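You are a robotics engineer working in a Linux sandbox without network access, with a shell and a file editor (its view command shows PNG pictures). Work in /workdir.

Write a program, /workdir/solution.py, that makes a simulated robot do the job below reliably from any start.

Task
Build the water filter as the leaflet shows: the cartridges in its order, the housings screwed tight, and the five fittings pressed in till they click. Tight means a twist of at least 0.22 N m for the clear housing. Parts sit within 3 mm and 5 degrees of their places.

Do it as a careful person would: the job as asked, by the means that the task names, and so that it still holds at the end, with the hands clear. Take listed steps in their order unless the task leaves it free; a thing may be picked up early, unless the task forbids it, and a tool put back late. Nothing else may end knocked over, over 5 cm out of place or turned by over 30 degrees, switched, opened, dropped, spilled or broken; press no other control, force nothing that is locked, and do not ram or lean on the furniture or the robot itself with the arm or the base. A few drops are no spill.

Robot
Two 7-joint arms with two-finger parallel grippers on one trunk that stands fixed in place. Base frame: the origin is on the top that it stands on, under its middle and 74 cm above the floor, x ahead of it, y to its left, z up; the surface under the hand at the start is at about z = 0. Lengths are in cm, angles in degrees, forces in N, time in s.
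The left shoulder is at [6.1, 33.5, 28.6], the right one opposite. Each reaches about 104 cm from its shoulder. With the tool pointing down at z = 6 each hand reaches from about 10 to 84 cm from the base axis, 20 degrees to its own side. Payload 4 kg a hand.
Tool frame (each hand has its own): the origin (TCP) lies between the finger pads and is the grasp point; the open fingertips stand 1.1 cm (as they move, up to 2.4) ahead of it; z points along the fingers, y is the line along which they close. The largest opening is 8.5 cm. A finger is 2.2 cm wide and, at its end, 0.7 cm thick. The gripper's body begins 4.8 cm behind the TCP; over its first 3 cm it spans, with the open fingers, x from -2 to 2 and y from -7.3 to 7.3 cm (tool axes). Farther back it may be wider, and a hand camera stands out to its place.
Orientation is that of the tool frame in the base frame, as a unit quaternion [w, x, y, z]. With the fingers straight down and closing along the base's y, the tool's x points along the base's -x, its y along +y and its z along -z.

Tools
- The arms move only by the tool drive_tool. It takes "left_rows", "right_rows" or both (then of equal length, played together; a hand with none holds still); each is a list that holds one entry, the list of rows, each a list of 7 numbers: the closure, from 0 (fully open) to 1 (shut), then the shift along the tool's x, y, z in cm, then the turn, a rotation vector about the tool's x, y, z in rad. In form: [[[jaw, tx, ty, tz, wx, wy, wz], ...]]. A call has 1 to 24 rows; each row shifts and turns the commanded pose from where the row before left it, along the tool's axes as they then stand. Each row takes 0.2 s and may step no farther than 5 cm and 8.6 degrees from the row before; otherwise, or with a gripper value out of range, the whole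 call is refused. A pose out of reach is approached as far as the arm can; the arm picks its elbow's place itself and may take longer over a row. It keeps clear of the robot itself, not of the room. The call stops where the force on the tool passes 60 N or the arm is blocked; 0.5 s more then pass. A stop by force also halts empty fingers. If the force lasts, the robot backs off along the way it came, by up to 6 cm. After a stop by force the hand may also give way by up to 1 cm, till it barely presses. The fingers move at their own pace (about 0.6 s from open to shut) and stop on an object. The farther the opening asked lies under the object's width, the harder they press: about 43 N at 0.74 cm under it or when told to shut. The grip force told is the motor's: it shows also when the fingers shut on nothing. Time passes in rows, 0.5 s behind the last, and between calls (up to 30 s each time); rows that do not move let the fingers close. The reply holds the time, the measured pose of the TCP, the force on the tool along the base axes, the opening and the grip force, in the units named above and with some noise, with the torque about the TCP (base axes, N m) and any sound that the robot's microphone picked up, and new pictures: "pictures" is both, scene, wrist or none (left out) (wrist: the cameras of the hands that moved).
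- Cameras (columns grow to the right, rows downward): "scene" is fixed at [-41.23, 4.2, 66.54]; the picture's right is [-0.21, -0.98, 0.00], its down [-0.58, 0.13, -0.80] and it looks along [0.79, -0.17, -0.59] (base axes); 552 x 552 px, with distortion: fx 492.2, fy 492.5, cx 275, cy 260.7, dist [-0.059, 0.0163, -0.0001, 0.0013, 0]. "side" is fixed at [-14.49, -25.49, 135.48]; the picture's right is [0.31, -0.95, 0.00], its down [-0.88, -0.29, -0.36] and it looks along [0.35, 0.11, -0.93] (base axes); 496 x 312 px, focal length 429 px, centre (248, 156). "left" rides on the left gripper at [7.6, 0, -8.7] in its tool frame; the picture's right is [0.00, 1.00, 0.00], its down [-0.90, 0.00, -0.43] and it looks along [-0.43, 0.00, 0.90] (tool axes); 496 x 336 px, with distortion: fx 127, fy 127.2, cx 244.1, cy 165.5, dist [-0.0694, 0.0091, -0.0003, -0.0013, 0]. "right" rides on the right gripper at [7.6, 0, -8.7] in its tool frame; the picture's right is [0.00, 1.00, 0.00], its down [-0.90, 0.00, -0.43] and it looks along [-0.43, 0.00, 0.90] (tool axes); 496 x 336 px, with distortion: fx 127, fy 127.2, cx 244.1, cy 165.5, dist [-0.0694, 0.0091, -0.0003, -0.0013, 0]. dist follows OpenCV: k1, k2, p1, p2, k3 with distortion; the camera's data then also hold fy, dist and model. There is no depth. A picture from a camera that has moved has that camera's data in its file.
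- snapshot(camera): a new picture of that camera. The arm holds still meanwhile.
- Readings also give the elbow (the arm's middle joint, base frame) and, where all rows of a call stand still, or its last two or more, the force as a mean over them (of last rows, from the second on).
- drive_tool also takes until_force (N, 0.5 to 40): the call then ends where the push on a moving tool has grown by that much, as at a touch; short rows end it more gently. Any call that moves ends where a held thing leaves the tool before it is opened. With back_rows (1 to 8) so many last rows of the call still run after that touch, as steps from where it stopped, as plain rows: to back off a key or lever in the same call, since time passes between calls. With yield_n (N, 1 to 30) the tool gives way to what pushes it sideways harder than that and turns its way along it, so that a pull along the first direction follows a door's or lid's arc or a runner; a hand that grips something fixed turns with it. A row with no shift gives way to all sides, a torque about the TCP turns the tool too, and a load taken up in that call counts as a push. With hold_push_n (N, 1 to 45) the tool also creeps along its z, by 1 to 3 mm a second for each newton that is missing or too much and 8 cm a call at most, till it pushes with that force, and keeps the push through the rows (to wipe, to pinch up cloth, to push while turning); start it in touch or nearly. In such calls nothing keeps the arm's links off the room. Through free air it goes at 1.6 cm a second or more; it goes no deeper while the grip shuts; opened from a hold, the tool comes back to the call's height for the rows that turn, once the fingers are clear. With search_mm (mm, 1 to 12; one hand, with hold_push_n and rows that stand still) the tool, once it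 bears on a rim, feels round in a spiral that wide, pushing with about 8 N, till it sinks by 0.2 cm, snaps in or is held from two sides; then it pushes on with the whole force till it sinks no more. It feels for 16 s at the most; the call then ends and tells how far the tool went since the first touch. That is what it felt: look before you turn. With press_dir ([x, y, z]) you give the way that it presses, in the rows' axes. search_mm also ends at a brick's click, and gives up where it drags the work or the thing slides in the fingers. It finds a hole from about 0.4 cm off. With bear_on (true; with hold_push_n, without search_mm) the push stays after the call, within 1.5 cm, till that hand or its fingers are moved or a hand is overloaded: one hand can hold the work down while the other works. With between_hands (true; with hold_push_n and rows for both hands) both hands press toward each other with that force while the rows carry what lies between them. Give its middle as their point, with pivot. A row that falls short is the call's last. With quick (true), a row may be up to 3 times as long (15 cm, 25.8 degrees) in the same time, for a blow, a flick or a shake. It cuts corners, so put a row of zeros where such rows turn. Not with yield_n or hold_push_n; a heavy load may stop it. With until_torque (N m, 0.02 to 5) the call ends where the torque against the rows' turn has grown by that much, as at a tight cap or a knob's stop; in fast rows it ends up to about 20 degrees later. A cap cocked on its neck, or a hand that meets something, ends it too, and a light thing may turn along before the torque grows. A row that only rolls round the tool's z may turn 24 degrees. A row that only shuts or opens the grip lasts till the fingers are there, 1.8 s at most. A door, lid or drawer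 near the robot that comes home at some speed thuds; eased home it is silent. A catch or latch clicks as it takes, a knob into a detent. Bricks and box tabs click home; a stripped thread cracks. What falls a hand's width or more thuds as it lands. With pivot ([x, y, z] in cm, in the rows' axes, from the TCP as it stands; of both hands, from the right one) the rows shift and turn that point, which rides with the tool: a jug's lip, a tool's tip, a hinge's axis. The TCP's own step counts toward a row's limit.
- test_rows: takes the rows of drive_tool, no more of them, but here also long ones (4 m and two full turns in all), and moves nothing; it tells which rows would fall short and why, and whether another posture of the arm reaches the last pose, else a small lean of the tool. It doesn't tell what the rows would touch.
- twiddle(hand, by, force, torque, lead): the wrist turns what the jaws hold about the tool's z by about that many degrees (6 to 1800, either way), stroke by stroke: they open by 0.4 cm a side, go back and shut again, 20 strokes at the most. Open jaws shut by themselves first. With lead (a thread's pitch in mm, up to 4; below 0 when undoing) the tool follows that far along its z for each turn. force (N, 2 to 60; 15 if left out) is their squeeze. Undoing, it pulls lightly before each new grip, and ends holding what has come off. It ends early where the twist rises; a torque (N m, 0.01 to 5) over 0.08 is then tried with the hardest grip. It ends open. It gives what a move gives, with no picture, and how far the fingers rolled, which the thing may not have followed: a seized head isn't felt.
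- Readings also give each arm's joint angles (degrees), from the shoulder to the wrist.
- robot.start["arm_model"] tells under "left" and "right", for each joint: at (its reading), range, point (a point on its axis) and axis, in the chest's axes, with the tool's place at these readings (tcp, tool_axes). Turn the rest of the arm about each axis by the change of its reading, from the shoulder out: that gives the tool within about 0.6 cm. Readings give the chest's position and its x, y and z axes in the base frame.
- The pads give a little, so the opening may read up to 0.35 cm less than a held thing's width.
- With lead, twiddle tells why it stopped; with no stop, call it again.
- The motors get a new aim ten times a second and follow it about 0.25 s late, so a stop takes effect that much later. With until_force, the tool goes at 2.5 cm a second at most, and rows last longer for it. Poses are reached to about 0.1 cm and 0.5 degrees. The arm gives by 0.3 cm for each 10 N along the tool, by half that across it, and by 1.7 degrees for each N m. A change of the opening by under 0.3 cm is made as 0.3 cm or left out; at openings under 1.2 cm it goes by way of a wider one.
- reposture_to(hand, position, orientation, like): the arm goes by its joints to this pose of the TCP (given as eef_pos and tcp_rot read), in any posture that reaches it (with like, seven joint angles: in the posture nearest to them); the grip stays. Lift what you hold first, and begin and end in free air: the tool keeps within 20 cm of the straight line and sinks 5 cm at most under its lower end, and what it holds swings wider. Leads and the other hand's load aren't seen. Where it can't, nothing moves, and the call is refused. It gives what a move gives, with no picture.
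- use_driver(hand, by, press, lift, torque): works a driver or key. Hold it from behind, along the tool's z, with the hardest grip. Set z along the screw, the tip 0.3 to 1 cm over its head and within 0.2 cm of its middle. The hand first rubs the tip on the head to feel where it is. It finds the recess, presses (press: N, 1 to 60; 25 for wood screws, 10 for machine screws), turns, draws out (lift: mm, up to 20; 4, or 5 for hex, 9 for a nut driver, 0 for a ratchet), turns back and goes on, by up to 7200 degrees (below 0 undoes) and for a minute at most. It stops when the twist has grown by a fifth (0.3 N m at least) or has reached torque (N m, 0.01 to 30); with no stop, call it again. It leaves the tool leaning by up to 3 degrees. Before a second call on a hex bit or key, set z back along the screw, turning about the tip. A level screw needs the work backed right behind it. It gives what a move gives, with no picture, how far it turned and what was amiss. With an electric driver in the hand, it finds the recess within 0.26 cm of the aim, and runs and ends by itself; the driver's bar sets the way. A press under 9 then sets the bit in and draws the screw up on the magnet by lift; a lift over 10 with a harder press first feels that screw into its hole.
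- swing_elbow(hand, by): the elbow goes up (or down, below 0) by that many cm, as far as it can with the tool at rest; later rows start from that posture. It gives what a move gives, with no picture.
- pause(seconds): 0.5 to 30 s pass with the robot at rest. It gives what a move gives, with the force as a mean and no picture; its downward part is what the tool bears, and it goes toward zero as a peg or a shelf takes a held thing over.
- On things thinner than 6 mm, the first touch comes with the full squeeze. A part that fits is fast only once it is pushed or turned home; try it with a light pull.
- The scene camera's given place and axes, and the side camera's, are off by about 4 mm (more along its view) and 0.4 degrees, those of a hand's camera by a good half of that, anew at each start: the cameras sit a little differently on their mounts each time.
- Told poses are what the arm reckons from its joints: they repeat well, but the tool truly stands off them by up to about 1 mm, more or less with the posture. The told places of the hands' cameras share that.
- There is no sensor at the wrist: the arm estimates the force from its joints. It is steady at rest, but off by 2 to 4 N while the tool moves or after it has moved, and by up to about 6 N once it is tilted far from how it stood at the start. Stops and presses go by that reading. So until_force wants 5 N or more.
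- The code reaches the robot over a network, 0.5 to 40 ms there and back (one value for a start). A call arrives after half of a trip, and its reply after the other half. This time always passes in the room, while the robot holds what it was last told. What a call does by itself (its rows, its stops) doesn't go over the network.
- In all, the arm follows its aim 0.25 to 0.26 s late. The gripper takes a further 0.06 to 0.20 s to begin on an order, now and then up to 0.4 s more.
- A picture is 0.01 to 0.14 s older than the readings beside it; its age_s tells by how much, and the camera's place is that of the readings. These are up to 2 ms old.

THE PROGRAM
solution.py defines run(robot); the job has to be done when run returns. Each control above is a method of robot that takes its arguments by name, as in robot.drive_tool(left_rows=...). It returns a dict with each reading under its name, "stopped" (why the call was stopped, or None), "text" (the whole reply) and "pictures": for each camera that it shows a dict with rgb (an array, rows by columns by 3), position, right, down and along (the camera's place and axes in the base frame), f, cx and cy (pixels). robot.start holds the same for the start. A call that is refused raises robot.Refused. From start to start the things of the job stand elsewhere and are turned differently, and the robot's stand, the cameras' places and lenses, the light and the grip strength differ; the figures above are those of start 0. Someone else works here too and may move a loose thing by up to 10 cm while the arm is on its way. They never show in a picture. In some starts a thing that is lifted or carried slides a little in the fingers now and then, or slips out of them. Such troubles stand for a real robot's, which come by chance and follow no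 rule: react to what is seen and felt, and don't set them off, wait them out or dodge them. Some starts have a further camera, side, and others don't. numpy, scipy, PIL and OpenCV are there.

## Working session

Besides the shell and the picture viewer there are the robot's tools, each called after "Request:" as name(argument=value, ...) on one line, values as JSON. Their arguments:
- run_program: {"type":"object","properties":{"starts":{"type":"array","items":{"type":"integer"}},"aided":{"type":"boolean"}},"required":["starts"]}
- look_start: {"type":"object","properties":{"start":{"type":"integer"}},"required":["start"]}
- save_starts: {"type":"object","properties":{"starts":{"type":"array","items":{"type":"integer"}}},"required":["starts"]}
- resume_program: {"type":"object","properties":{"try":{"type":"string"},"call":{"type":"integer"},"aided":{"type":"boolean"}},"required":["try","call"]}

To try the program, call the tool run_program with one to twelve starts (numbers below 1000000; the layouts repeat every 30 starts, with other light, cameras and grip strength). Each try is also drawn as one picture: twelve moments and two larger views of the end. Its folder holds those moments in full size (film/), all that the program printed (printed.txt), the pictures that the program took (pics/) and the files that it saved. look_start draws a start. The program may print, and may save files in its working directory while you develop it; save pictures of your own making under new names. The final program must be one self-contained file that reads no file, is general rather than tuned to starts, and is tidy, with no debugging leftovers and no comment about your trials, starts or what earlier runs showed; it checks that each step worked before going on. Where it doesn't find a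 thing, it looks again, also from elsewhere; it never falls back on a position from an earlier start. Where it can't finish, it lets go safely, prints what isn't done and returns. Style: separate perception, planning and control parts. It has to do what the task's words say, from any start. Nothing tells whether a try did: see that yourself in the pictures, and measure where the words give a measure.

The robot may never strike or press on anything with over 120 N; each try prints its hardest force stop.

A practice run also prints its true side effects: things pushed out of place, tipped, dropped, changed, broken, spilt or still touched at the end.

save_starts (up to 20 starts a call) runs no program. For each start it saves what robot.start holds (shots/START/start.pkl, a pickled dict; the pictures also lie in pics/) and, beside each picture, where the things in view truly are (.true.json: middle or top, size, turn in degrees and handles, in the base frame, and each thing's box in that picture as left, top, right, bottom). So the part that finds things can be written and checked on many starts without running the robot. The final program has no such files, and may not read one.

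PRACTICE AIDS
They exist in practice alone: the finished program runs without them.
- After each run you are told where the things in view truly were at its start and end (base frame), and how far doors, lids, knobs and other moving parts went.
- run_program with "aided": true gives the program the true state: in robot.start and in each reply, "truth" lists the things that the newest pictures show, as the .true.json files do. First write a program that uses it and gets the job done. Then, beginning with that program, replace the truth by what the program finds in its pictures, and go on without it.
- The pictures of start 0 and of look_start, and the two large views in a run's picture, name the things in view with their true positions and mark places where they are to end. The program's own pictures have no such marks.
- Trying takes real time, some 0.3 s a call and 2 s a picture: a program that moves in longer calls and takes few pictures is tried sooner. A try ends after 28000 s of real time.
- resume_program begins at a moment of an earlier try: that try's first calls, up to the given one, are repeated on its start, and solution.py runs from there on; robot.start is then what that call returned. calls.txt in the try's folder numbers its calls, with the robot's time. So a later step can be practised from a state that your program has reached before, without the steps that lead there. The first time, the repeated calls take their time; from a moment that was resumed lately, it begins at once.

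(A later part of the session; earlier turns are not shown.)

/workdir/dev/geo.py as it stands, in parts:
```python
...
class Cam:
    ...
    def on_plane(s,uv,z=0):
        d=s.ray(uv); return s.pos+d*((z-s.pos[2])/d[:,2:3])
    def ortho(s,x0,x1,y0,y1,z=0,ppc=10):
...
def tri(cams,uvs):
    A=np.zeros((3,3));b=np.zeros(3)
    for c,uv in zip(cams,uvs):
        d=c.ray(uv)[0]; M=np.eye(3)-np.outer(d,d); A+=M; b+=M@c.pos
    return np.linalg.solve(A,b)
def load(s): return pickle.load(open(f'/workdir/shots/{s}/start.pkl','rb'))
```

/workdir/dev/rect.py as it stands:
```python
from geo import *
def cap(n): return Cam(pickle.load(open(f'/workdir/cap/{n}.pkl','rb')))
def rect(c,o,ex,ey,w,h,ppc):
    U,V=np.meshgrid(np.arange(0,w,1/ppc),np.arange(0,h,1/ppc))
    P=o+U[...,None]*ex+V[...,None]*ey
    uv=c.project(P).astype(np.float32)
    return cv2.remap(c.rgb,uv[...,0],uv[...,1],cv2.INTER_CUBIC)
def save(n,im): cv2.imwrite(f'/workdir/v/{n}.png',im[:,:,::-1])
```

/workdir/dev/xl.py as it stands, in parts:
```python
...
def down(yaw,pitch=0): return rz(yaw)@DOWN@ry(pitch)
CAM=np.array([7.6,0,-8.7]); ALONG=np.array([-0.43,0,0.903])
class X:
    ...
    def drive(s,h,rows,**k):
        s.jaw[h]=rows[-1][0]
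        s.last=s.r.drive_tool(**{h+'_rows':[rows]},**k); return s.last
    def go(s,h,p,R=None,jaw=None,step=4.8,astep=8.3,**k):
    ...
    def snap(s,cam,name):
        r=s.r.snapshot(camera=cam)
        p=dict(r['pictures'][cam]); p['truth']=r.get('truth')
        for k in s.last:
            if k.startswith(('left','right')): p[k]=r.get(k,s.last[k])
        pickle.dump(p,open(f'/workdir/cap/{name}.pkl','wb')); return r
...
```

View /workdir/v/leaf.png

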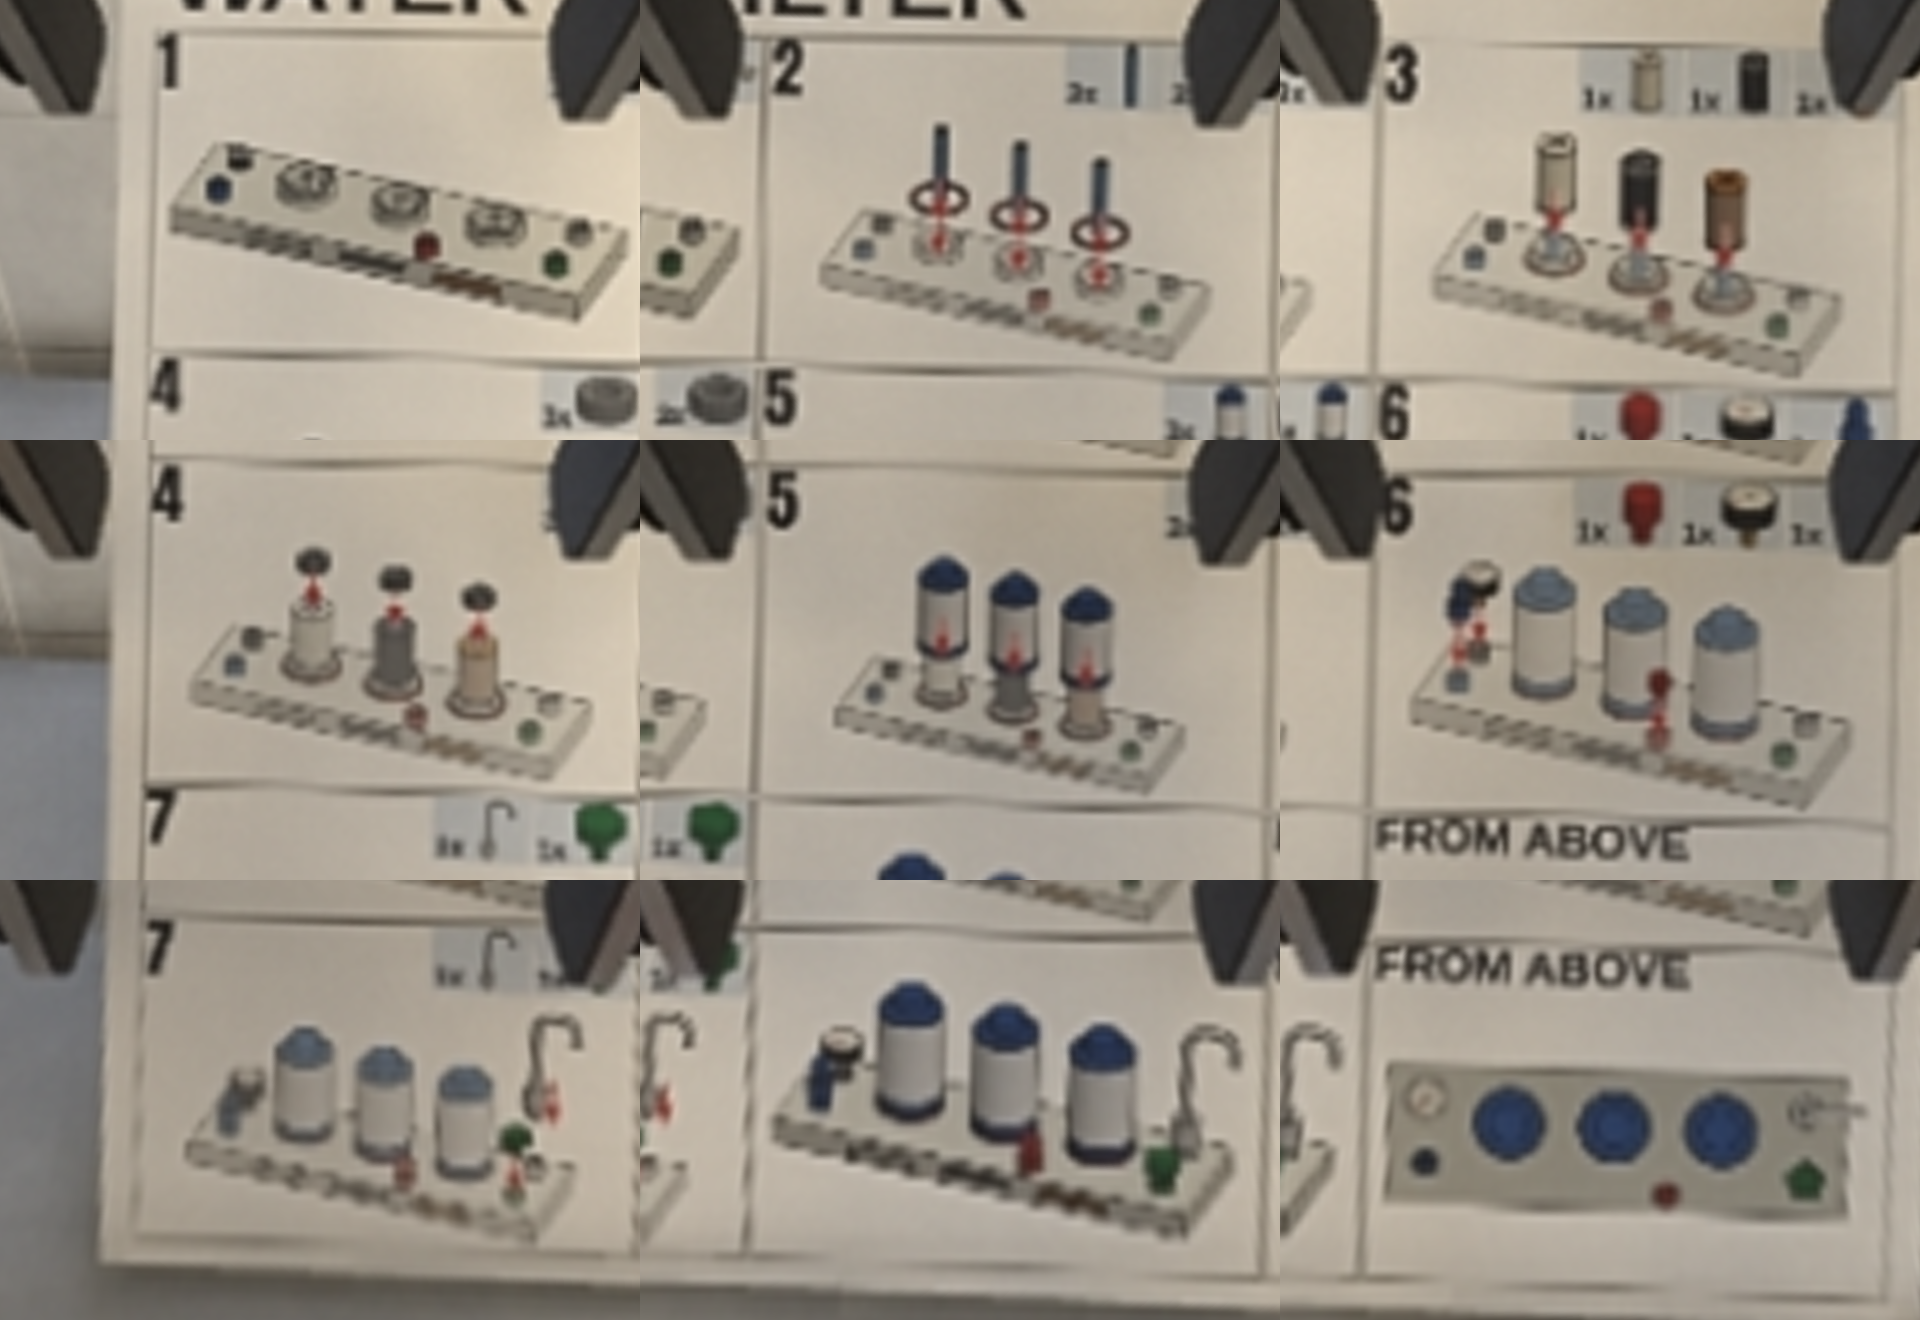

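```bash
cd /workdir/dev; python3 -c "
from rect import *
ims=[cv2.resize(cap(f'base{u}').rgb,None,fx=1.9,fy=1.9,interpolation=cv2.INTER_CUBIC) for u in (-14,-7,7,14)]
save('base',np.vstack([np.hstack(ims[:2]),np.hstack(ims[2:])]))
"

```

```text
(no output)
```

View /workdir/v/base.png

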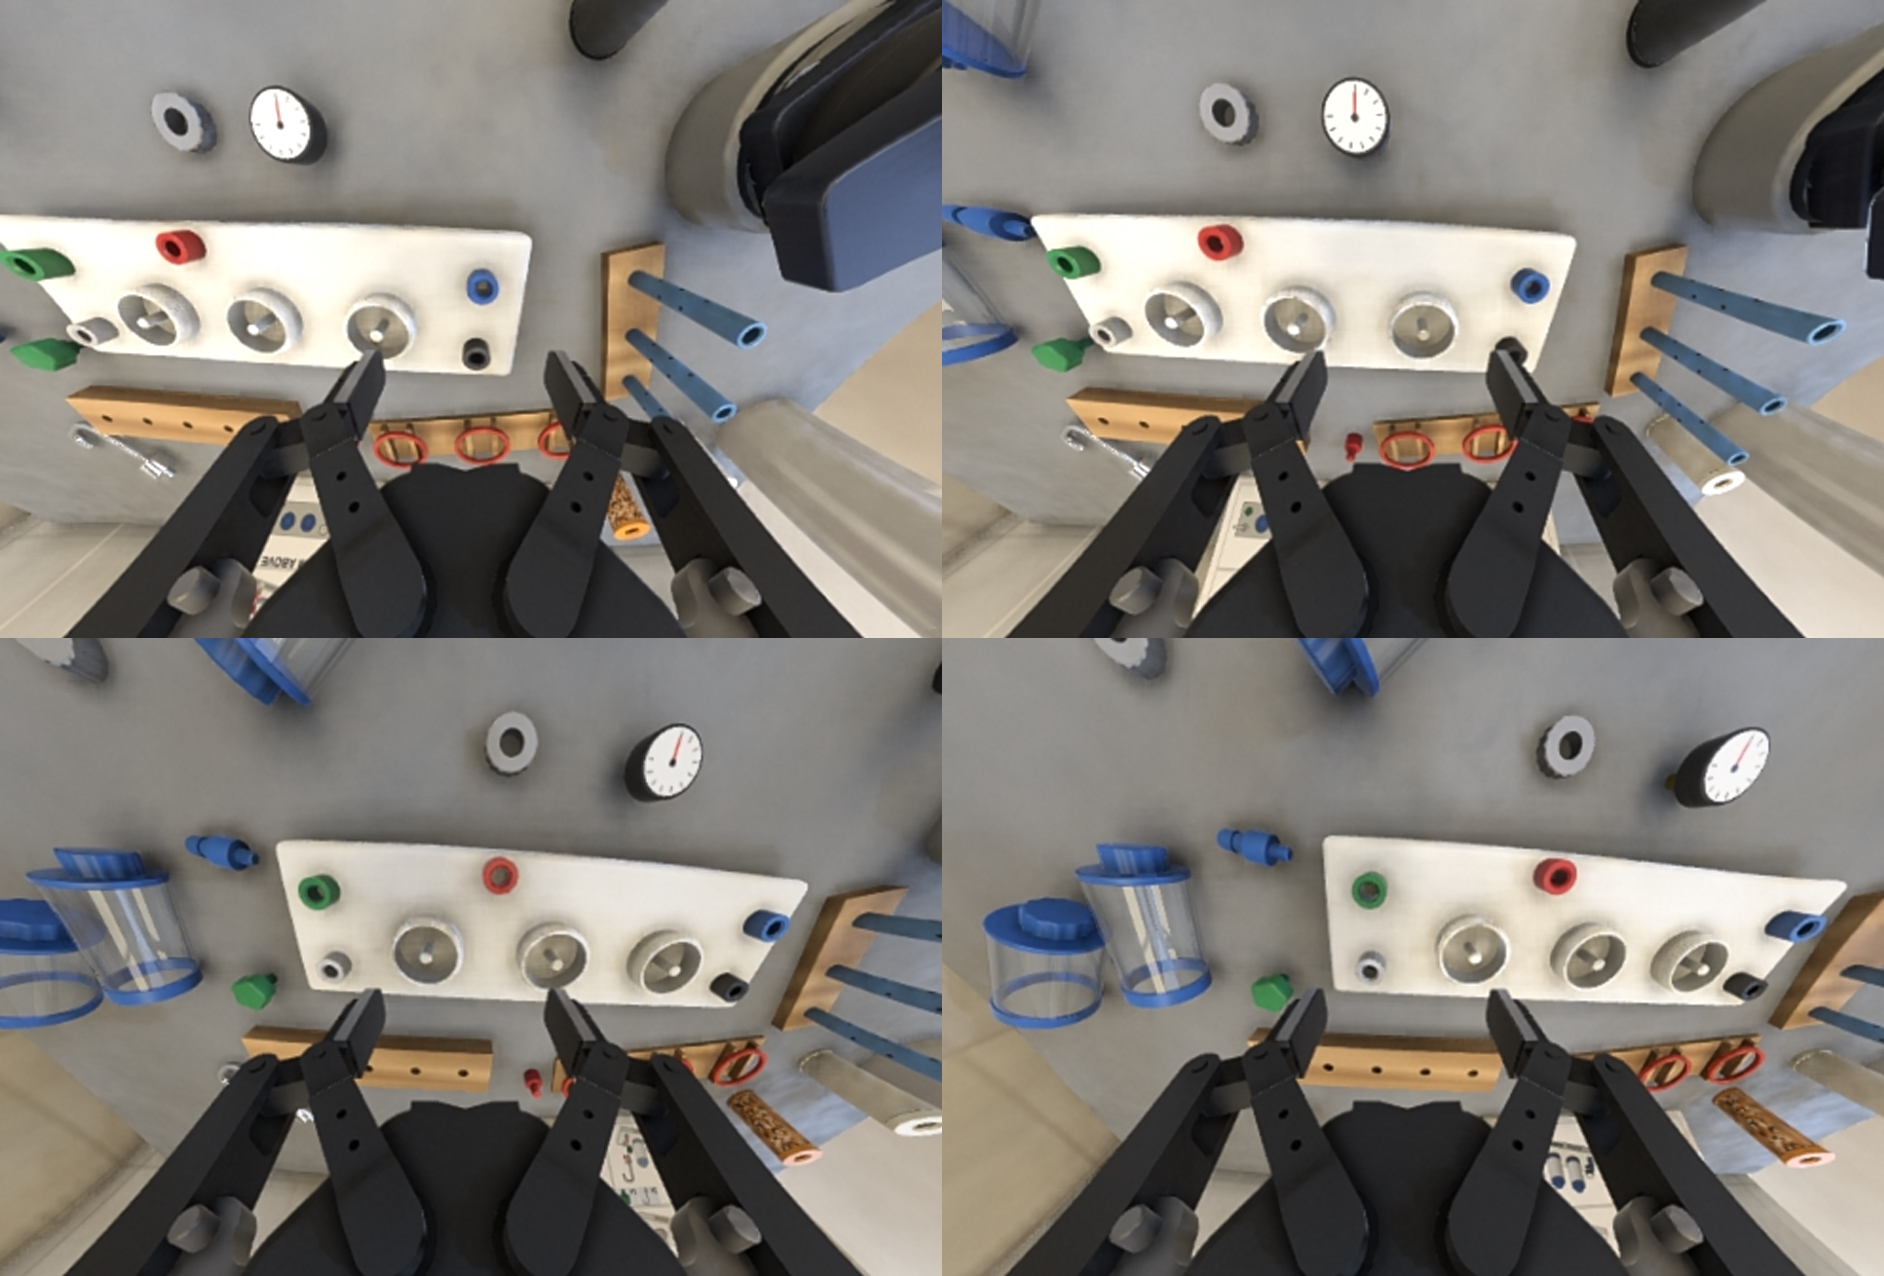

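```bash
cd /workdir/dev; python3 -c "
from rect import *
ims=[]
for s in range(30):
  d=load(s); c=Cam(d['pictures']['side'])
  im=c.ortho(-20,80,-72,78,z=1,ppc=3.2)
  im=np.ascontiguousarray(im)
  cv2.putText(im,str(s),(5,30),0,1,(255,255,0),2)
  ims.append(im)
for k in range(2):
  q=ims[16*k:16*k+16]+[ims[0]*0]*2
  save(f'or{k}',np.vstack([np.hstack(q[4*i:4*i+4]) for i in range(4)]))
"

```

```text
(no output)
```

View /workdir/v/or0.png

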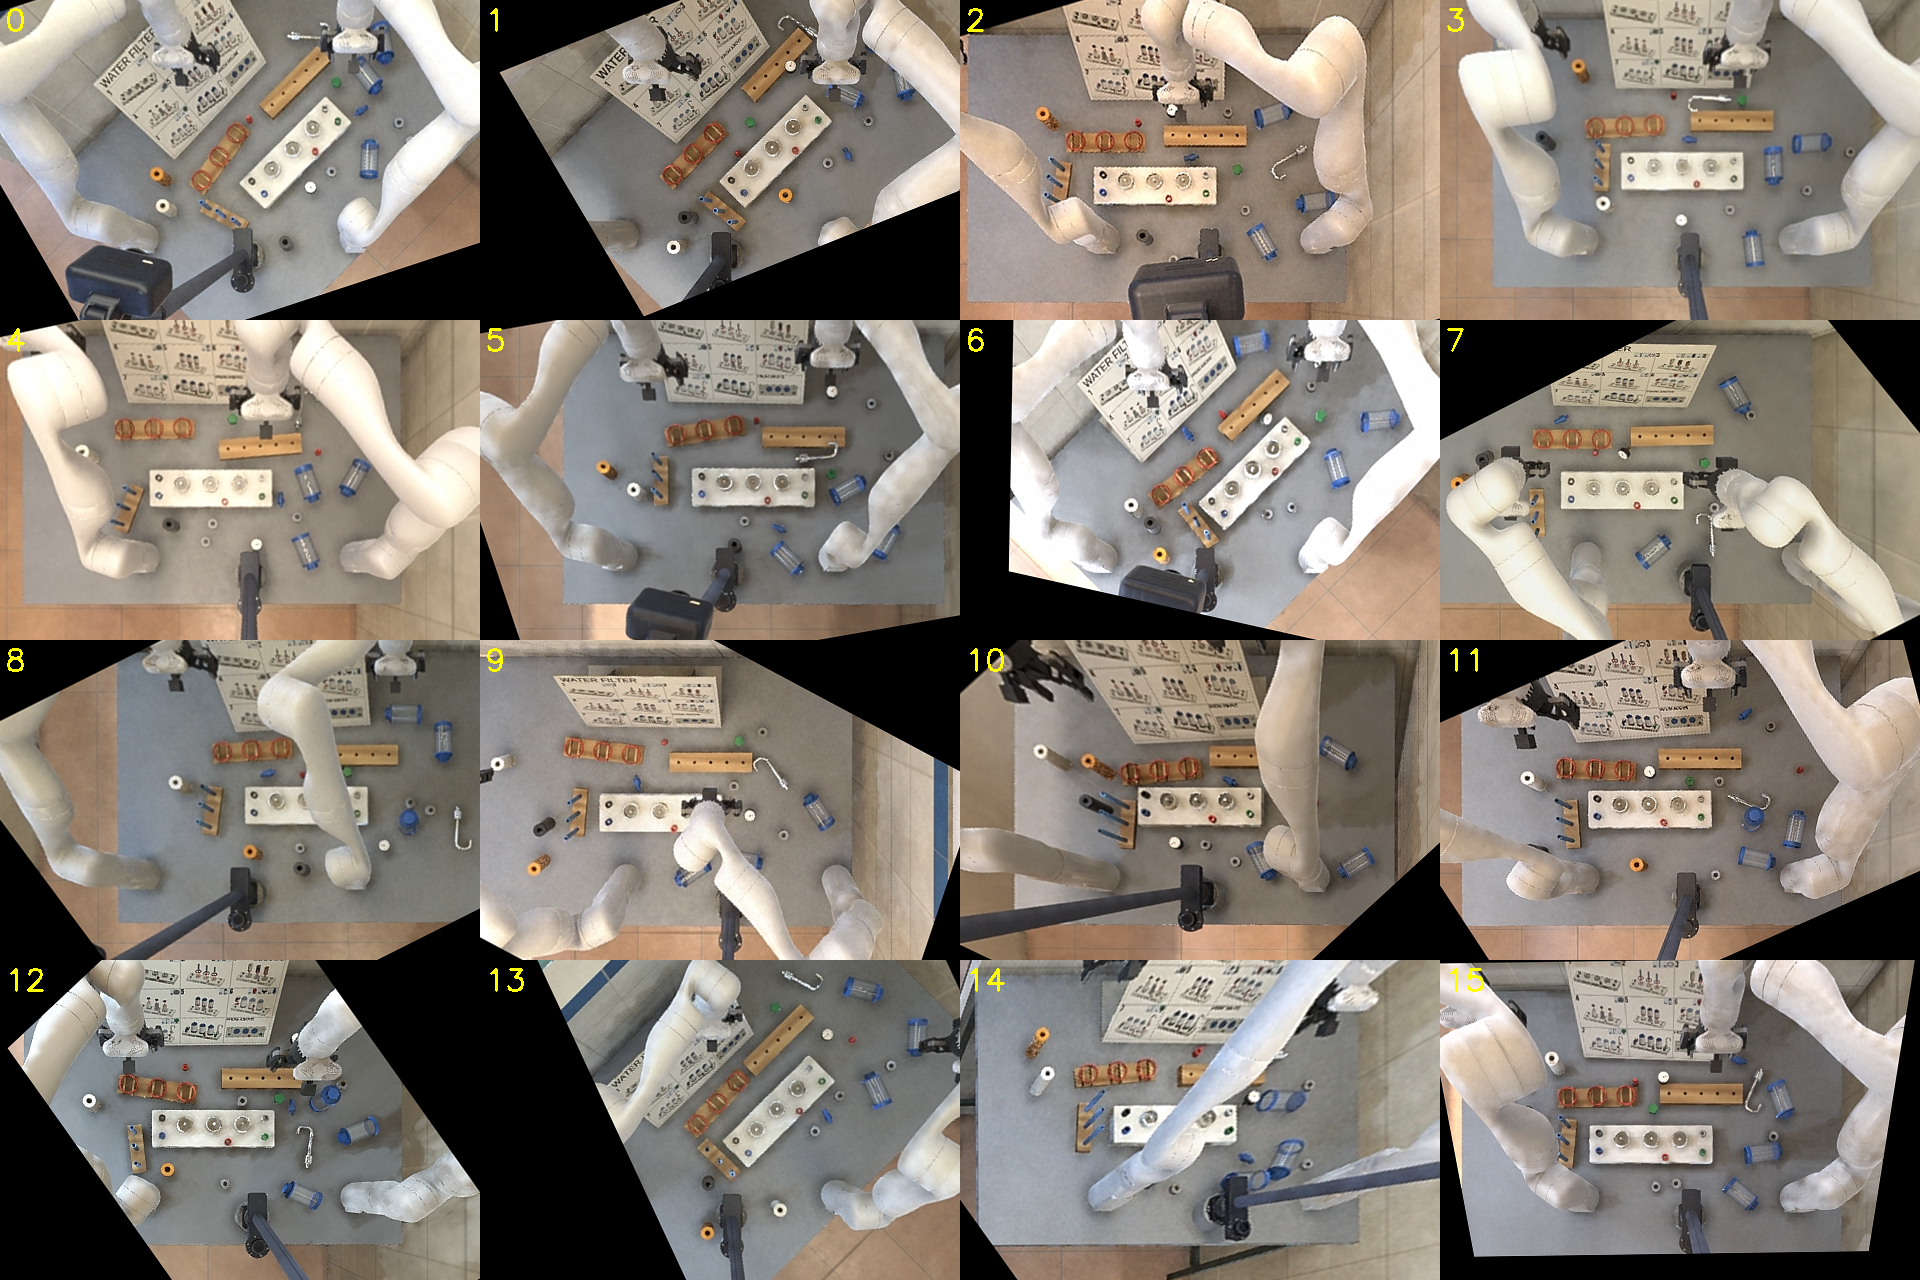

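```bash
cd /workdir/dev; python3 -c "
from rect import *
a,b,c,d=[cap(f'base{u}') for u in (-14,-7,7,14)]
W,H=942,638
f=lambda x,y:np.array([(x%W+.5)/1.9-.5,(y%H+.5)/1.9-.5])
print('green',tri([a,c,d],[f(35,354),f(252,992),f(1270,994)]))
print('blue',tri([c,d],[f(225,850),f(1260,847)]))
print('red',tri([b,c],[f(1353,446),f(533,1083)]))
print('tap',tri([a,b],[f(80,437),f(1075,437)]), a.on_plane(f(160,466),1))
print('gauge',tri([a,b,c,d],[f(280,125),f(1354,117),f(672,762),f(1733,768)]))
print('p red',tri([a,b,c,d],[f(174,247),f(1215,242),f(499,876),f(1558,877)]))
print('p blue',tri([a,b,c,d],[f(484,288),f(1534,287),f(773,926),f(1805,926)]))
print('p green',tri([b,c,d],[f(1066,263),f(315,892),f(1368,890)]))
print('p steel',tri([b,c,d],[f(1103,334),f(329,969),f(1369,971)]))
print('p black',tri([a,c,d],[f(477,358),f(736,990),f(1753,989)]))
print('pin1',tri([a,b,c,d],[f(378,336),f(1424,333),f(674,970),f(1704,970)]))
print('pin2',tri([a,b,c,d],[f(253,330),f(1293,329),f(555,966),f(1596,966)]))
print('pin3',tri([a,b,c,d],[f(142,324),f(1170,323),f(425,960),f(1474,960)]))
print('corner',tri([a,b,c,d],[f(531,233),f(1577,235),f(808,881),f(1847,881)]))
print('corner',tri([b,c,d],[f(1030,214),f(276,841),f(1323,836)]))
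print('corner',tri([c,d],[f(311,988),f(1333,989)]))
"

```

```text
green [ 53.3698908  -27.26057623   2.3942494 ]
blue [ 45.28072283 -34.6797206    0.98233961]
red [ 4.30804360e+01 -3.24468399e-02  6.79637416e-01]
tap [ 68.6707082  -23.20120213   0.98129656] [[ 67.29895041 -14.31021447   1.        ]]
gauge [ 21.22175789 -19.24830413   3.23466886]
p red [ 32.149181   -20.7583117    3.49104038]
p blue [19.12332241 -5.13017391  3.6504455 ]
p green [ 41.38086441 -27.73509202   3.40825849]
p steel [ 45.29865659 -23.81234045   3.52010218]
p black [22.97477167 -1.32794399  3.73133955]
pin1 [26.58363128 -7.53024695  4.21298199]
pin2 [ 32.9862419  -13.76224625   4.15451296]
pin3 [ 39.17822574 -19.99795376   4.22103558]
corner [14.76706073 -5.35833368  2.1546964 ]
corner [ 41.44344392 -31.93459443   1.85270926]
corner [ 49.85220122 -23.90752815   1.52116107]
```

```bash
cd /workdir; cat >> dev/xl.py <<'EOF'
def grip(x,h,jaw,n=2):
    r=x.drive(h,[[jaw,0,0,0,0,0,0]]*n); print('grip',h,jaw,r[h+'_gripper_width'],r[h+'_grip_force'],r[h+'_eef_pos'],r['stopped']); return r
def jaw_for(w): return float(np.clip(1-w/8.5,0,1))
EOF
cat > solution.py <<'EOF'
import sys,os,time
def run(robot):
    sys.path.insert(0,'/workdir/dev')
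    from xl import X,down,np,grip,jaw_for,CAM,rz
    x=X(robot)
    x.go('left',[36,10,28],down(0))
    VR=np.array([[0,0,1],[-1,0,0],[0,-1,0.]]).T
    P=np.array([42,-12,26.])
    x.go('left',[42,5,25],VR)
    for w in (8.5,7,6,5,4,3,2,1,0):
        grip(x,'right',jaw_for(w)); x.snap('right',f'jaw{w}')
    for name,p,yaw,w in [('green',[53.4,-27.3,2.6],45,5),('blue',[45.3,-34.7,2.3],None,4),('gauge',[21.1,-19.4,3.4],45,6),('collar',[26.6,-25.9,2.2],45,5.5)]:
        p=np.array(p,float)
        x.go('right',[p[0],p[1],22],down(0),jaw_for(w))
        if yaw is None: yaw=-55
        x.go('right',[p[0],p[1],12],down(yaw)); x.snap('right',name+'_above')
        x.go('right',p,down(yaw),until_force=8); x.snap('right',name+'_pre')
        grip(x,'right',1.0); x.snap('right',name+'_held')
        x.go('right',[p[0],p[1],26],down(yaw))
        x.go('right',P,down(90))
        x.go('left',P+[0,7,-2]-VR@CAM,VR); x.snap('left',name+'_v0')
        x.go('left',P+[0,16,-2]-VR@CAM,VR)
        x.go('right',P,down(0))
        x.go('left',P+[0,9,-2]-VR@CAM,VR); x.snap('left',name+'_v1')
        x.go('left',[42,5,18],VR)
        x.go('right',[p[0],p[1],26],down(yaw))
        x.go('right',p+[0,0,3],down(yaw))
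        x.go('right',p,down(yaw),until_force=8)
        grip(x,'right',jaw_for(w))
        x.go('right',[p[0],p[1],22],down(yaw))
EOF
```

```text
(no output)
```

Request:
run_program(starts=[0])

```text
start 0: the program ran to its end; ended at 123 s after 104 calls; force stops 0; side effects: none; picture: runs/005_start0/film.png
truly, at the start (base frame, cm): red seal middle [23.8, 14.5, 1.9], turned -37.0 degrees; core tube middle [10.1, 3.0, 5.6], turned -28.0 degrees; white cartridge middle [14.6, 24.6, 3.6], turned 178.0 degrees; grey collar middle [26.6, -25.9, 0.6], turned -165.0 degrees; red seal middle [31.0, 9.1, 1.9], turned -37.0 degrees; core tube middle [12.5, 7.6, 5.6], turned -28.0 degrees; black cartridge middle [3.8, -12.0, 3.6], turned -74.0 degrees; grey collar middle [36.0, -50.5, 0.6], turned 177.0 degrees; red seal middle [38.2, 3.8, 1.9], turned -37.0 degrees; core tube middle [15.0, 12.2, 5.6], turned -28.0 degrees; orange cartridge middle [24.1, 26.3, 3.6], turned 155.0 degrees; grey collar middle [41.9, -46.9, 0.6], turned 145.0 degrees; clear housing middle [55.1, -37.0, 2.9], turned -141.0 degrees; clear housing middle [30.1, -37.5, 2.9], turned -3.0 degrees; clear housing middle [65.2, -41.7, 2.9], turned -169.0 degrees; pressure gauge middle [21.1, -19.4, 1.8], turned -1.0 degrees
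truly, at the end (base frame, cm): red seal middle [23.8, 14.5, 1.9], turned -37.0 degrees; core tube middle [10.1, 3.0, 5.6], turned -28.0 degrees; white cartridge middle [14.6, 24.6, 3.6], turned 178.0 degrees; grey collar middle [26.6, -25.9, 0.6], turned -165.0 degrees; red seal middle [31.0, 9.1, 1.9], turned -37.0 degrees; core tube middle [12.5, 7.6, 5.6], turned -28.0 degrees; black cartridge middle [3.8, -12.0, 3.6], turned -74.0 degrees; grey collar middle [36.0, -50.5, 0.6], turned 177.0 degrees; red seal middle [38.2, 3.8, 1.9], turned -37.0 degrees; core tube middle [15.0, 12.2, 5.6], turned -28.0 degrees; orange cartridge middle [24.1, 26.3, 3.6], turned 155.0 degrees; grey collar middle [41.9, -46.9, 0.6], turned 145.0 degrees; clear housing middle [61.1, -31.7, 2.9], turned -53.0 degrees; clear housing middle [30.1, -37.5, 2.9], turned -3.0 degrees; clear housing middle [65.2, -41.7, 2.9], turned -169.0 degrees; pressure gauge middle [21.1, -19.4, 1.8], turned -1.0 degrees
] ang 0.43 F [0.7, -1.5, -0.5] q [-52.4, 42.9, -114.5, 128.0, 39.3, 76.8, 99.5] t 97.7
go right [ 26.6 -25.9  12. ] err [0.03 0.03 0.01] ang 0.64 F [1.2, -1.2, 0.2] q [-36.3, 59.0, -103.7, 140.2, 59.8, 74.9, 122.0] t 99.5
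go right [ 26.6 -25.9   2.2] err [0.2  0.07 3.35] ang 0.31 F [1.1, -0.5, 0.8] q [-30.5, 61.0, -85.9, 145.0, 75.2, 64.5, 115.1] t 102.9
grip right 1.0 0.0 34.9 [26.8, -25.83, 5.55] None
go right [ 26.6 -25.9  26. ] err [-0.03 -0.05  0.03] ang 0.12 F [1.6, -0.5, -0.1] q [-49.5, 47.5, -123.2, 122.7, 38.2, 88.6, 139.4] t 106.0
go right [ 42. -12.  26.] err [ 0.11 -0.04 -0.11] ang 0.36 F [1.3, -1.9, -1.0] q [-8.6, 70.2, -117.2, 93.0, 66.3, 114.3, 175.3] t 107.8
STOP stopped in row 1 (left hand): the arm was blocked (upper arm on something outside); the commanded pose is now the measured one
go left [ 42.  -13.7  16.4] err [ 2.43 10.73  9.45] ang 22.54 F [-1.2, 0.8, 2.5] q [-19.1, 49.1, -40.2, 115.6, -81.4, 50.3, 175.2] t 108.7
STOP stopped in row 1 (left hand): the arm was blocked (upper arm on something outside); the commanded pose is now the measured one
go left [42.  -4.7 16.4] err [2.16 1.35 9.59] ang 23.26 F [-1.4, -0.9, -0.1] q [-19.3, 49.1, -41.4, 115.8, -81.3, 49.0, 175.3] t 109.5
go right [ 42. -12.  26.] err [ 0.01 -0.02  0.1 ] ang 0.26 F [0.4, -0.8, 1.1] q [-15.6, 50.8, -94.5, 92.8, 50.6, 91.9, 100.5] t 112.2
STOP stopped in row 1 (left hand): the arm was blocked (upper arm on something outside); the commanded pose is now the measured one
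go left [ 42.  -11.7  16.4] err [1.95 7.95 9.73] ang 24.44 F [-1.2, -0.4, 0.5] q [-19.5, 49.0, -43.0, 115.7, -80.8, 47.3, 175.3] t 113.0
STOP stopped in row 2 (left hand): the arm was blocked (upper arm on something outside); the commanded pose is now the measured one
go left [42  5 18] err [ 0.79 -9.6   8.94] ang 25.29 F [1.0, 0.8, 0.4] q [-19.3, 47.7, -44.7, 116.7, -81.5, 46.0, 175.4] t 114.6
go right [ 26.6 -25.9  26. ] err [ 0.04 -0.02 -0.04] ang 0.12 F [3.0, -0.9, 1.0] q [-39.5, 57.1, -128.9, 122.9, 41.5, 98.4, 126.0] t 116.4
go right [ 26.6 -25.9   5.2] err [0.14 0.14 0.06] ang 0.47 F [0.7, -1.6, 1.0] q [-30.4, 62.0, -85.9, 144.9, 75.6, 65.0, 114.8] t 119.0
go right [ 26.6 -25.9   2.2] err [0.13 0.15 3.06] ang 0.51 F [0.7, -1.6, 1.1] q [-30.5, 62.1, -86.0, 145.0, 75.6, 65.0, 114.8] t 119.7
grip right 0.3529411764705882 5.58 0.0 [26.73, -25.75, 5.25] None
go right [ 26.6 -25.9  22. ] err [-0.05  0.01  0.1 ] ang 0.23 F [1.4, -1.4, -0.5] q [-47.2, 49.0, -118.2, 128.3, 42.2, 83.0, 136.4] t 122.5
```

```bash
cd /workdir; cut -c1-200 runs/005_start0/printed.txt | head -52
```

```text
go left [36 10 28] err [ 0.01 -0.03  0.01] ang 0.16 F [-0.2, 1.0, 1.7] q [13.2, 13.7, -30.1, 98.1, 7.3, 70.1, 134.9] t 1.2
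STOP stopped in row 13 (left hand): the arm was blocked (hand on something outside); the commanded pose is now the measured one
go left [42  5 25] err [-1.76  1.03  0.88] ang 30.64 F [-1.8, -2.0, 0.1] q [-21.8, 40.3, -30.0, 109.5, -54.6, 67.3, 153.3] t 4.3
grip right 0.0 8.53 0.0 [44.88, -30.63, 32.18] None
grip right 0.17647058823529416 7.04 0.0 [44.88, -30.63, 32.17] None
grip right 0.2941176470588235 6.05 0.1 [44.88, -30.63, 32.17] None
grip right 0.4117647058823529 5.03 0.0 [44.88, -30.63, 32.16] None
grip right 0.5294117647058824 4.05 0.0 [44.88, -30.63, 32.16] None
grip right 0.6470588235294117 3.03 0.0 [44.88, -30.64, 32.16] None
grip right 0.7647058823529411 2.04 0.0 [44.88, -30.64, 32.15] None
grip right 0.8823529411764706 1.05 0.1 [44.89, -30.64, 32.15] None
grip right 1.0 0.0 31.9 [44.89, -30.64, 32.15] None
go right [ 53.4 -27.3  22. ] err [-0.01  0.03 -0.04] ang 0.23 F [0.0, -1.9, 2.0] q [-30.4, 46.2, -71.4, 85.9, 43.9, 79.7, 136.5] t 16.0
go right [ 53.4 -27.3  12. ] err [ 0.02 -0.07  0.  ] ang 0.21 F [1.7, -1.0, 2.5] q [-31.3, 59.0, -74.7, 94.4, 59.0, 74.6, 170.7] t 17.8
go right [ 53.4 -27.3   2.6] err [-0.02 -0.01 -0.03] ang 0.03 F [2.0, 0.1, 0.4] q [-29.1, 66.7, -67.4, 98.5, 68.2, 65.9, 165.1] t 22.0
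grip right 1.0 2.96 42.8 [53.37, -27.3, 2.6] None
go right [ 53.4 -27.3  26. ] err [0.02 0.02 0.04] ang 0.12 F [2.2, -2.0, 0.6] q [-32.0, 52.3, -87.2, 81.4, 52.4, 93.0, 175.6] t 25.0
go right [ 42. -12.  26.] err [0.11 0.06 0.01] ang 0.38 F [1.0, -1.5, 1.3] q [-8.5, 69.7, -116.7, 92.7, 66.1, 114.1, 175.4] t 26.9
STOP stopped in row 3 (left hand): the arm was blocked (forearm on something outside); the commanded pose is now the measured one
go left [ 42.  -13.7  16.4] err [-0.79 14.5   7.01] ang 23.04 F [-0.3, 1.1, -0.1] q [-18.4, 48.1, -33.1, 112.0, -64.8, 59.2, 159.4] t 28.0
STOP stopped in row 2 (left hand): the arm was blocked (forearm on something outside); the commanded pose is now the measured one
go left [42.  -4.7 16.4] err [-0.02  5.    7.27] ang 21.99 F [-1.0, -0.1, -0.9] q [-18.7, 48.3, -33.9, 112.6, -67.3, 57.7, 161.2] t 28.8
go right [ 42. -12.  26.] err [ 0.03  0.02 -0.03] ang 0.26 F [1.1, -2.4, 0.0] q [-15.6, 50.8, -94.2, 93.0, 50.7, 91.6, 100.6] t 31.5
STOP stopped in row 2 (left hand): the arm was blocked (forearm on something outside); the commanded pose is now the measured one
go left [ 42.  -11.7  16.4] err [ 0.69 11.46  7.59] ang 21.42 F [-0.6, 0.7, -0.5] q [-18.8, 48.6, -34.8, 112.8, -69.6, 56.5, 163.2] t 32.4
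STOP stopped in row 2 (left hand): the arm was blocked (forearm on something outside); the commanded pose is now the measured one
go left [42  5 18] err [ 1.09 -5.07  6.56] ang 20.83 F [-1.5, 0.2, -0.8] q [-19.7, 49.0, -35.4, 112.9, -70.4, 56.9, 164.8] t 33.2
go right [ 53.4 -27.3  26. ] err [ 0.01 -0.1  -0.11] ang 0.03 F [0.7, -1.1, -0.1] q [-29.8, 65.3, -105.6, 81.5, 66.6, 107.7, 166.1] t 34.9
go right [ 53.4 -27.3   5.6] err [-0.03  0.12 -0.01] ang 0.12 F [0.8, -0.8, 0.9] q [-31.8, 82.7, -93.5, 97.5, 82.3, 92.5, 158.9] t 36.6
go right [ 53.4 -27.3   2.6] err [-0.05  0.11  0.06] ang 0.12 F [1.2, -0.6, 0.4] q [-31.9, 84.9, -90.8, 98.3, 84.8, 90.0, 158.5] t 38.3
grip right 0.4117647058823529 4.96 0.0 [53.35, -27.19, 2.67] None
go right [ 53.4 -27.3  22. ] err [ 0.03 -0.05 -0.04] ang 0.12 F [1.5, -1.0, 1.3] q [-30.6, 68.4, -103.7, 85.9, 68.7, 104.2, 164.4] t 41.9
go right [ 45.3 -34.7  22. ] err [-0.05 -0.02  0.  ] ang 0.41 F [2.0, -0.4, 0.8] q [-48.4, 62.0, -104.1, 102.0, 59.7, 96.7, 120.9] t 43.6
go right [ 45.3 -34.7  12. ] err [0.07 0.02 0.05] ang 0.58 F [0.8, -1.5, 0.8] q [-48.6, 61.8, -87.0, 110.6, 64.0, 77.5, 66.9] t 46.3
go right [ 45.3 -34.7   2.3] err [0.01 0.06 0.07] ang 0.21 F [0.6, -2.5, 0.5] q [-45.2, 70.1, -76.6, 115.1, 76.8, 70.2, 59.7] t 50.7
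grip right 1.0 2.18 42.8 [45.25, -34.7, 2.43] None
go right [ 45.3 -34.7  26. ] err [ 0.02  0.07 -0.12] ang 0.21 F [0.5, -0.7, 0.8] q [-50.8, 51.0, -97.9, 97.3, 50.4, 91.6, 75.1] t 53.7
go right [ 42. -12.  26.] err [-0.06  0.    0.03] ang 0.44 F [2.2, -1.3, 0.2] q [-8.6, 70.0, -117.4, 93.4, 66.2, 114.2, 175.4] t 57.9
STOP stopped in row 2 (left hand): the arm was blocked (upper arm on something outside); the commanded pose is now the measured one
go left [ 42.  -13.7  16.4] err [ 1.72 12.97  8.19] ang 20.91 F [-1.0, -0.7, 1.7] q [-19.2, 49.2, -35.9, 112.7, -72.1, 55.7, 165.8] t 58.7
STOP stopped in row 2 (left hand): the arm was blocked (upper arm on something outside); the commanded pose is now the measured one
go left [42.  -4.7 16.4] err [1.89 3.72 8.27] ang 20.96 F [1.1, -1.7, 1.6] q [-19.2, 49.2, -36.3, 113.3, -73.6, 54.9, 167.4] t 59.5
go right [ 42. -12.  26.] err [0.05 0.05 0.05] ang 0.43 F [1.5, -0.8, 1.6] q [-15.9, 50.9, -94.8, 93.3, 50.9, 91.4, 100.3] t 62.2
STOP stopped in row 2 (left hand): the arm was blocked (forearm on something outside); the commanded pose is now the measured one
go left [ 42.  -11.7  16.4] err [ 2.22 10.24  8.4 ] ang 21.12 F [0.3, 0.0, 0.0] q [-19.1, 49.2, -37.0, 114.1, -76.2, 53.5, 169.7] t 63.1
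STOP stopped in row 2 (left hand): the arm was blocked (upper arm on something outside); the commanded pose is now the measured one
go left [42  5 18] err [ 2.05 -6.46  7.  ] ang 21.22 F [-0.7, 0.3, -2.0] q [-19.3, 49.1, -37.3, 114.4, -76.3, 53.6, 170.2] t 63.9
go right [ 45.3 -34.7  26. ] err [-0.03 -0.01 -0.01] ang 0.14 F [2.2, -1.8, 0.5] q [-52.0, 46.8, -93.5, 97.3, 46.7, 87.4, 79.4] t 66.0
go right [ 45.3 -34.7   5.3] err [-0.01  0.05 -0.04] ang 0.26 F [0.5, -2.2, 0.0] q [-45.2, 62.4, -74.1, 114.4, 69.3, 65.6, 64.5] t 67.5
go right [ 45.3 -34.7   2.3] err [-0.01 -0.12  0.11] ang 0.12 F [-0.3, -1.9, 5.0] q [-44.0, 64.7, -70.5, 115.2, 73.2, 63.1, 62.2] t 69.2
grip right 0.5294117647058824 4.01 0.2 [45.28, -34.8, 2.36] None
go right [ 45.3 -34.7  22. ] err [-0.01  0.06  0.03] ang 0.12 F [1.7, -1.3, 0.5] q [-51.2, 49.0, -90.3, 102.0, 49.7, 82.4, 76.7] t 72.0
```

View /workdir/runs/005_start0/film.png

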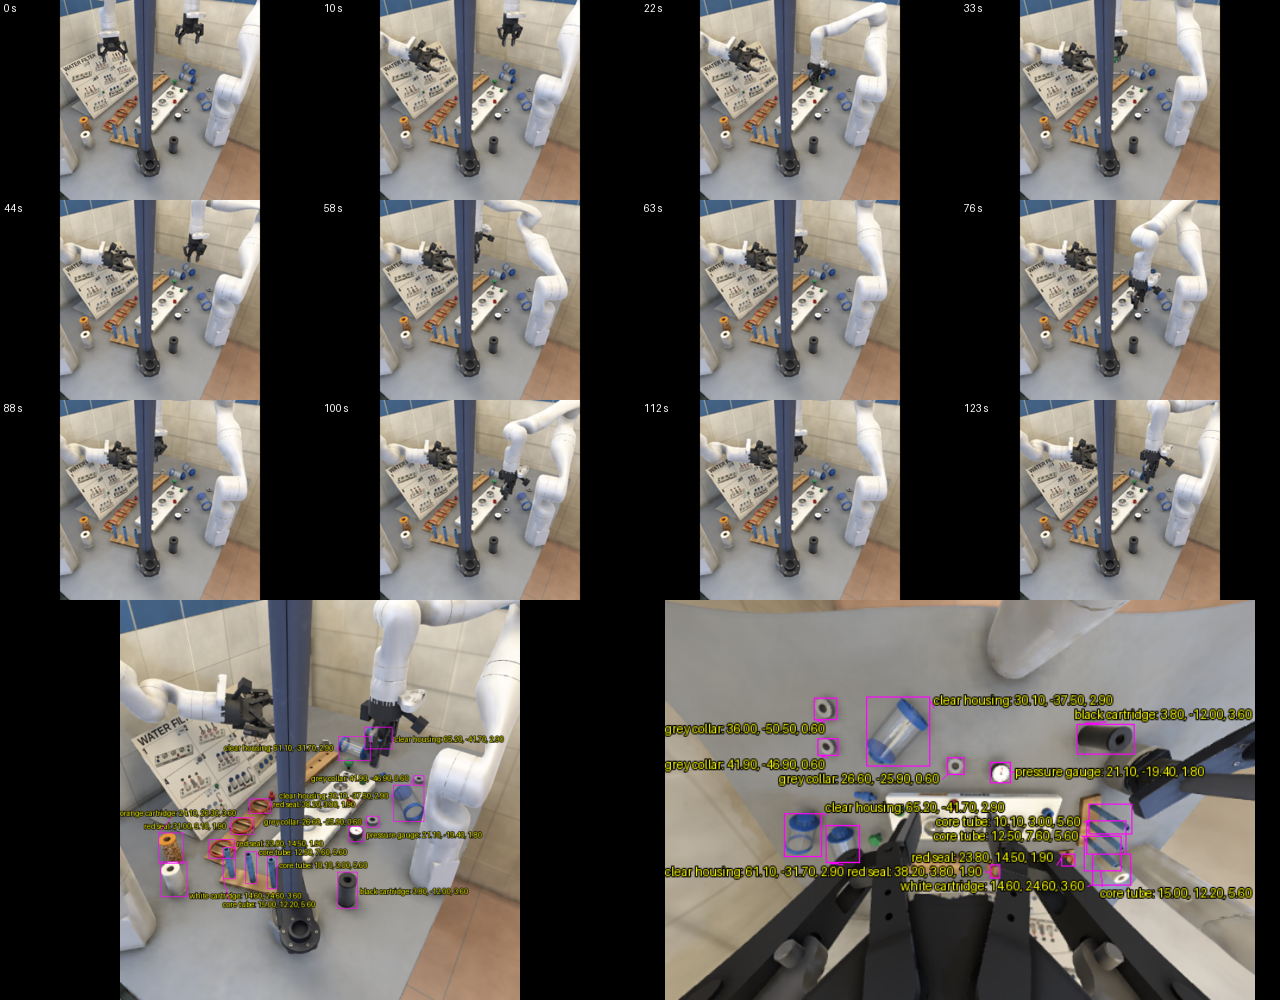

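```bash
cd /workdir/dev; cat > kin0.py <<'EOF'
import numpy as np
from scipy.spatial.transform import Rotation as Rot
def axis_rot(axis,ang):
    x,y,z=axis; K=np.array([[0,-z,y],[z,0,-x],[-y,x,0.]])
    a=np.asarray(ang)[...,None,None]
    return np.eye(3)+np.sin(a)*K+(1-np.cos(a))*(K@K)
class Chain:
    def __init__(s,m,chest):
        at=np.radians(m['at']); pts=np.array(m['point'])+chest; ax=np.array(m['axis']); ax/=np.linalg.norm(ax,axis=1,keepdims=True)
        tcp=np.array(m['tcp'])+chest; T=Rot.from_matrix(np.array(m['tool_axes']).T).as_matrix()
        for i in range(6,-1,-1):
            R=axis_rot(ax[i],-at[i])
            pts[i+1:]=(pts[i+1:]-pts[i])@R.T+pts[i]; ax[i+1:]=ax[i+1:]@R.T
            tcp=R@(tcp-pts[i])+pts[i]; T=R@T
        s.pts,s.ax,s.tcp,s.T=pts,ax,tcp,T
if __name__=='__main__':
    from geo import load
    np.set_printoptions(precision=3,suppress=True)
    for st in (0,7):
      d=load(st)
      for h in ('left','right'):
        c=Chain(d['arm_model'][h],np.array(d['chest position']))
        print(h);print(np.c_[c.pts,c.ax]);print(c.tcp,c.T.ravel())
EOF
python3 kin0.py; ls -la --time-style=full-iso ../runs/005_start0 | head; ls -la --time-style=full-iso ../cap | sort -k7 | tail -32 | awk '{print $7,$9}' | tr '\n' ' '
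```

```text
left
[[  6.     33.     15.76    0.      0.     -1.   ]
 [  6.002  33.536  28.59    0.      1.      0.   ]
 [  5.998  34.172  49.627   0.      0.      1.   ]
 [  6.004  33.539  70.666   0.      1.     -0.   ]
 [  5.998  32.9    91.504   0.      0.      1.   ]
 [  6.003  32.886 102.098   0.      1.     -0.   ]
 [  6.002  32.869 118.838   0.      0.      1.   ]]
[  6.002  32.864 133.048] [-1. -0.  0.  0. -1.  0.  0.  0.  1.]
right
[[  6.    -33.     15.76    0.      0.      1.   ]
 [  5.996 -33.538  28.59   -0.      1.      0.   ]
 [  5.994 -34.175  49.63   -0.     -0.     -1.   ]
 [  5.998 -33.541  70.672   0.      1.     -0.   ]
 [  6.004 -32.905  91.513  -0.     -0.     -1.   ]
 [  5.999 -32.89  102.104   0.      1.     -0.   ]
 [  5.999 -32.871 118.854   0.     -0.     -1.   ]]
[  5.998 -32.876 133.054] [-1. -0. -0.  0. -1.  0. -0.  0.  1.]
left
[[  6.     33.01   15.74    0.      0.     -1.   ]
 [  5.998  33.542  28.57   -0.      1.      0.   ]
 [  5.996  34.186  49.614   0.      0.      1.   ]
 [  6.002  33.548  70.651  -0.      1.     -0.   ]
 [  6.002  32.914  91.488   0.      0.      1.   ]
 [  6.005  32.894 102.085   0.      1.     -0.   ]
 [  6.009  32.876 118.835   0.      0.      1.   ]]
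[  6.013  32.882 133.035] [-1.  0.  0. -0. -1.  0.  0.  0.  1.]
right
[[  6.    -32.99   15.74    0.      0.      1.   ]
 [  6.001 -33.532  28.57   -0.      1.      0.   ]
 [  6.    -34.163  49.613  -0.      0.     -1.   ]
 [  6.001 -33.528  70.643  -0.      1.     -0.   ]
 [  5.999 -32.89   91.487  -0.     -0.     -1.   ]
 [  5.996 -32.87  102.085  -0.      1.     -0.   ]
 [  6.003 -32.85  118.835   0.     -0.     -1.   ]]
[  6.006 -32.855 133.035] [-1.  0. -0. -0. -1.  0. -0.  0.  1.]
total 1268
drwxr-xr-x 4 agent agent    4096 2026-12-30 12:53:29.653783659 +0000 .
drwxr-xr-x 5 agent agent    4096 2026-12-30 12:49:50.613774420 +0000 ..
-rw-r--r-- 1 agent agent    2130 1970-01-01 00:00:00.000000000 +0000 calls.txt
drwxr-xr-x 2 agent agent    4096 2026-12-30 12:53:29.637783658 +0000 film
-rw-r--r-- 1 agent agent 1257989 1970-01-01 00:00:00.000000000 +0000 film.png
drwxr-xr-x 2 agent agent    4096 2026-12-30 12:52:54.010574931 +0000 pics
-rw-r--r-- 1 agent agent   11103 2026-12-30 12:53:07.137782709 +0000 printed.txt
-rw-r--r-- 1 agent agent    1412 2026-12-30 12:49:50.616200088 +0000 solution.py
12:48:09.036452312 base14.pkl 12:48:11.767094675 sc0.pkl 12:49:57.663732198 jaw8.5.pkl 12:49:59.418990984 jaw7.pkl 12:50:01.716332007 jaw6.pkl 12:50:03.820935442 jaw5.pkl 12:50:06.005126945 jaw4.pkl 12:50:07.863581544 jaw3.pkl 12:50:09.799872869 jaw2.pkl 12:50:11.905045395 jaw1.pkl 12:50:14.013827583 jaw0.pkl 12:50:18.964047484 green_above.pkl 12:50:24.834024022 green_pre.pkl 12:50:27.335210701 green_held.pkl 12:50:37.657681434 green_v0.pkl 12:50:47.404746616 green_v1.pkl 12:51:07.623188277 blue_above.pkl 12:51:12.920015506 blue_pre.pkl 12:51:14.792404755 blue_held.pkl 12:51:27.463077818 blue_v0.pkl 12:51:35.961254366 blue_v1.pkl 12:51:53.937779621 gauge_above.pkl 12:51:56.633993853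 gauge_pre.pkl 12:51:59.358568731 gauge_held.pkl 12:52:06.346206679 gauge_v0.pkl 12:52:15.059014531 gauge_v1.pkl 12:52:32.449942910 collar_above.pkl 12:52:37.082599974 collar_pre.pkl 12:52:39.319189133 collar_held.pkl 12:52:46.997063475 collar_v0.pkl 12:52:54.013782155 . 12:52:54.017876587 collar_v1.pkl 
```

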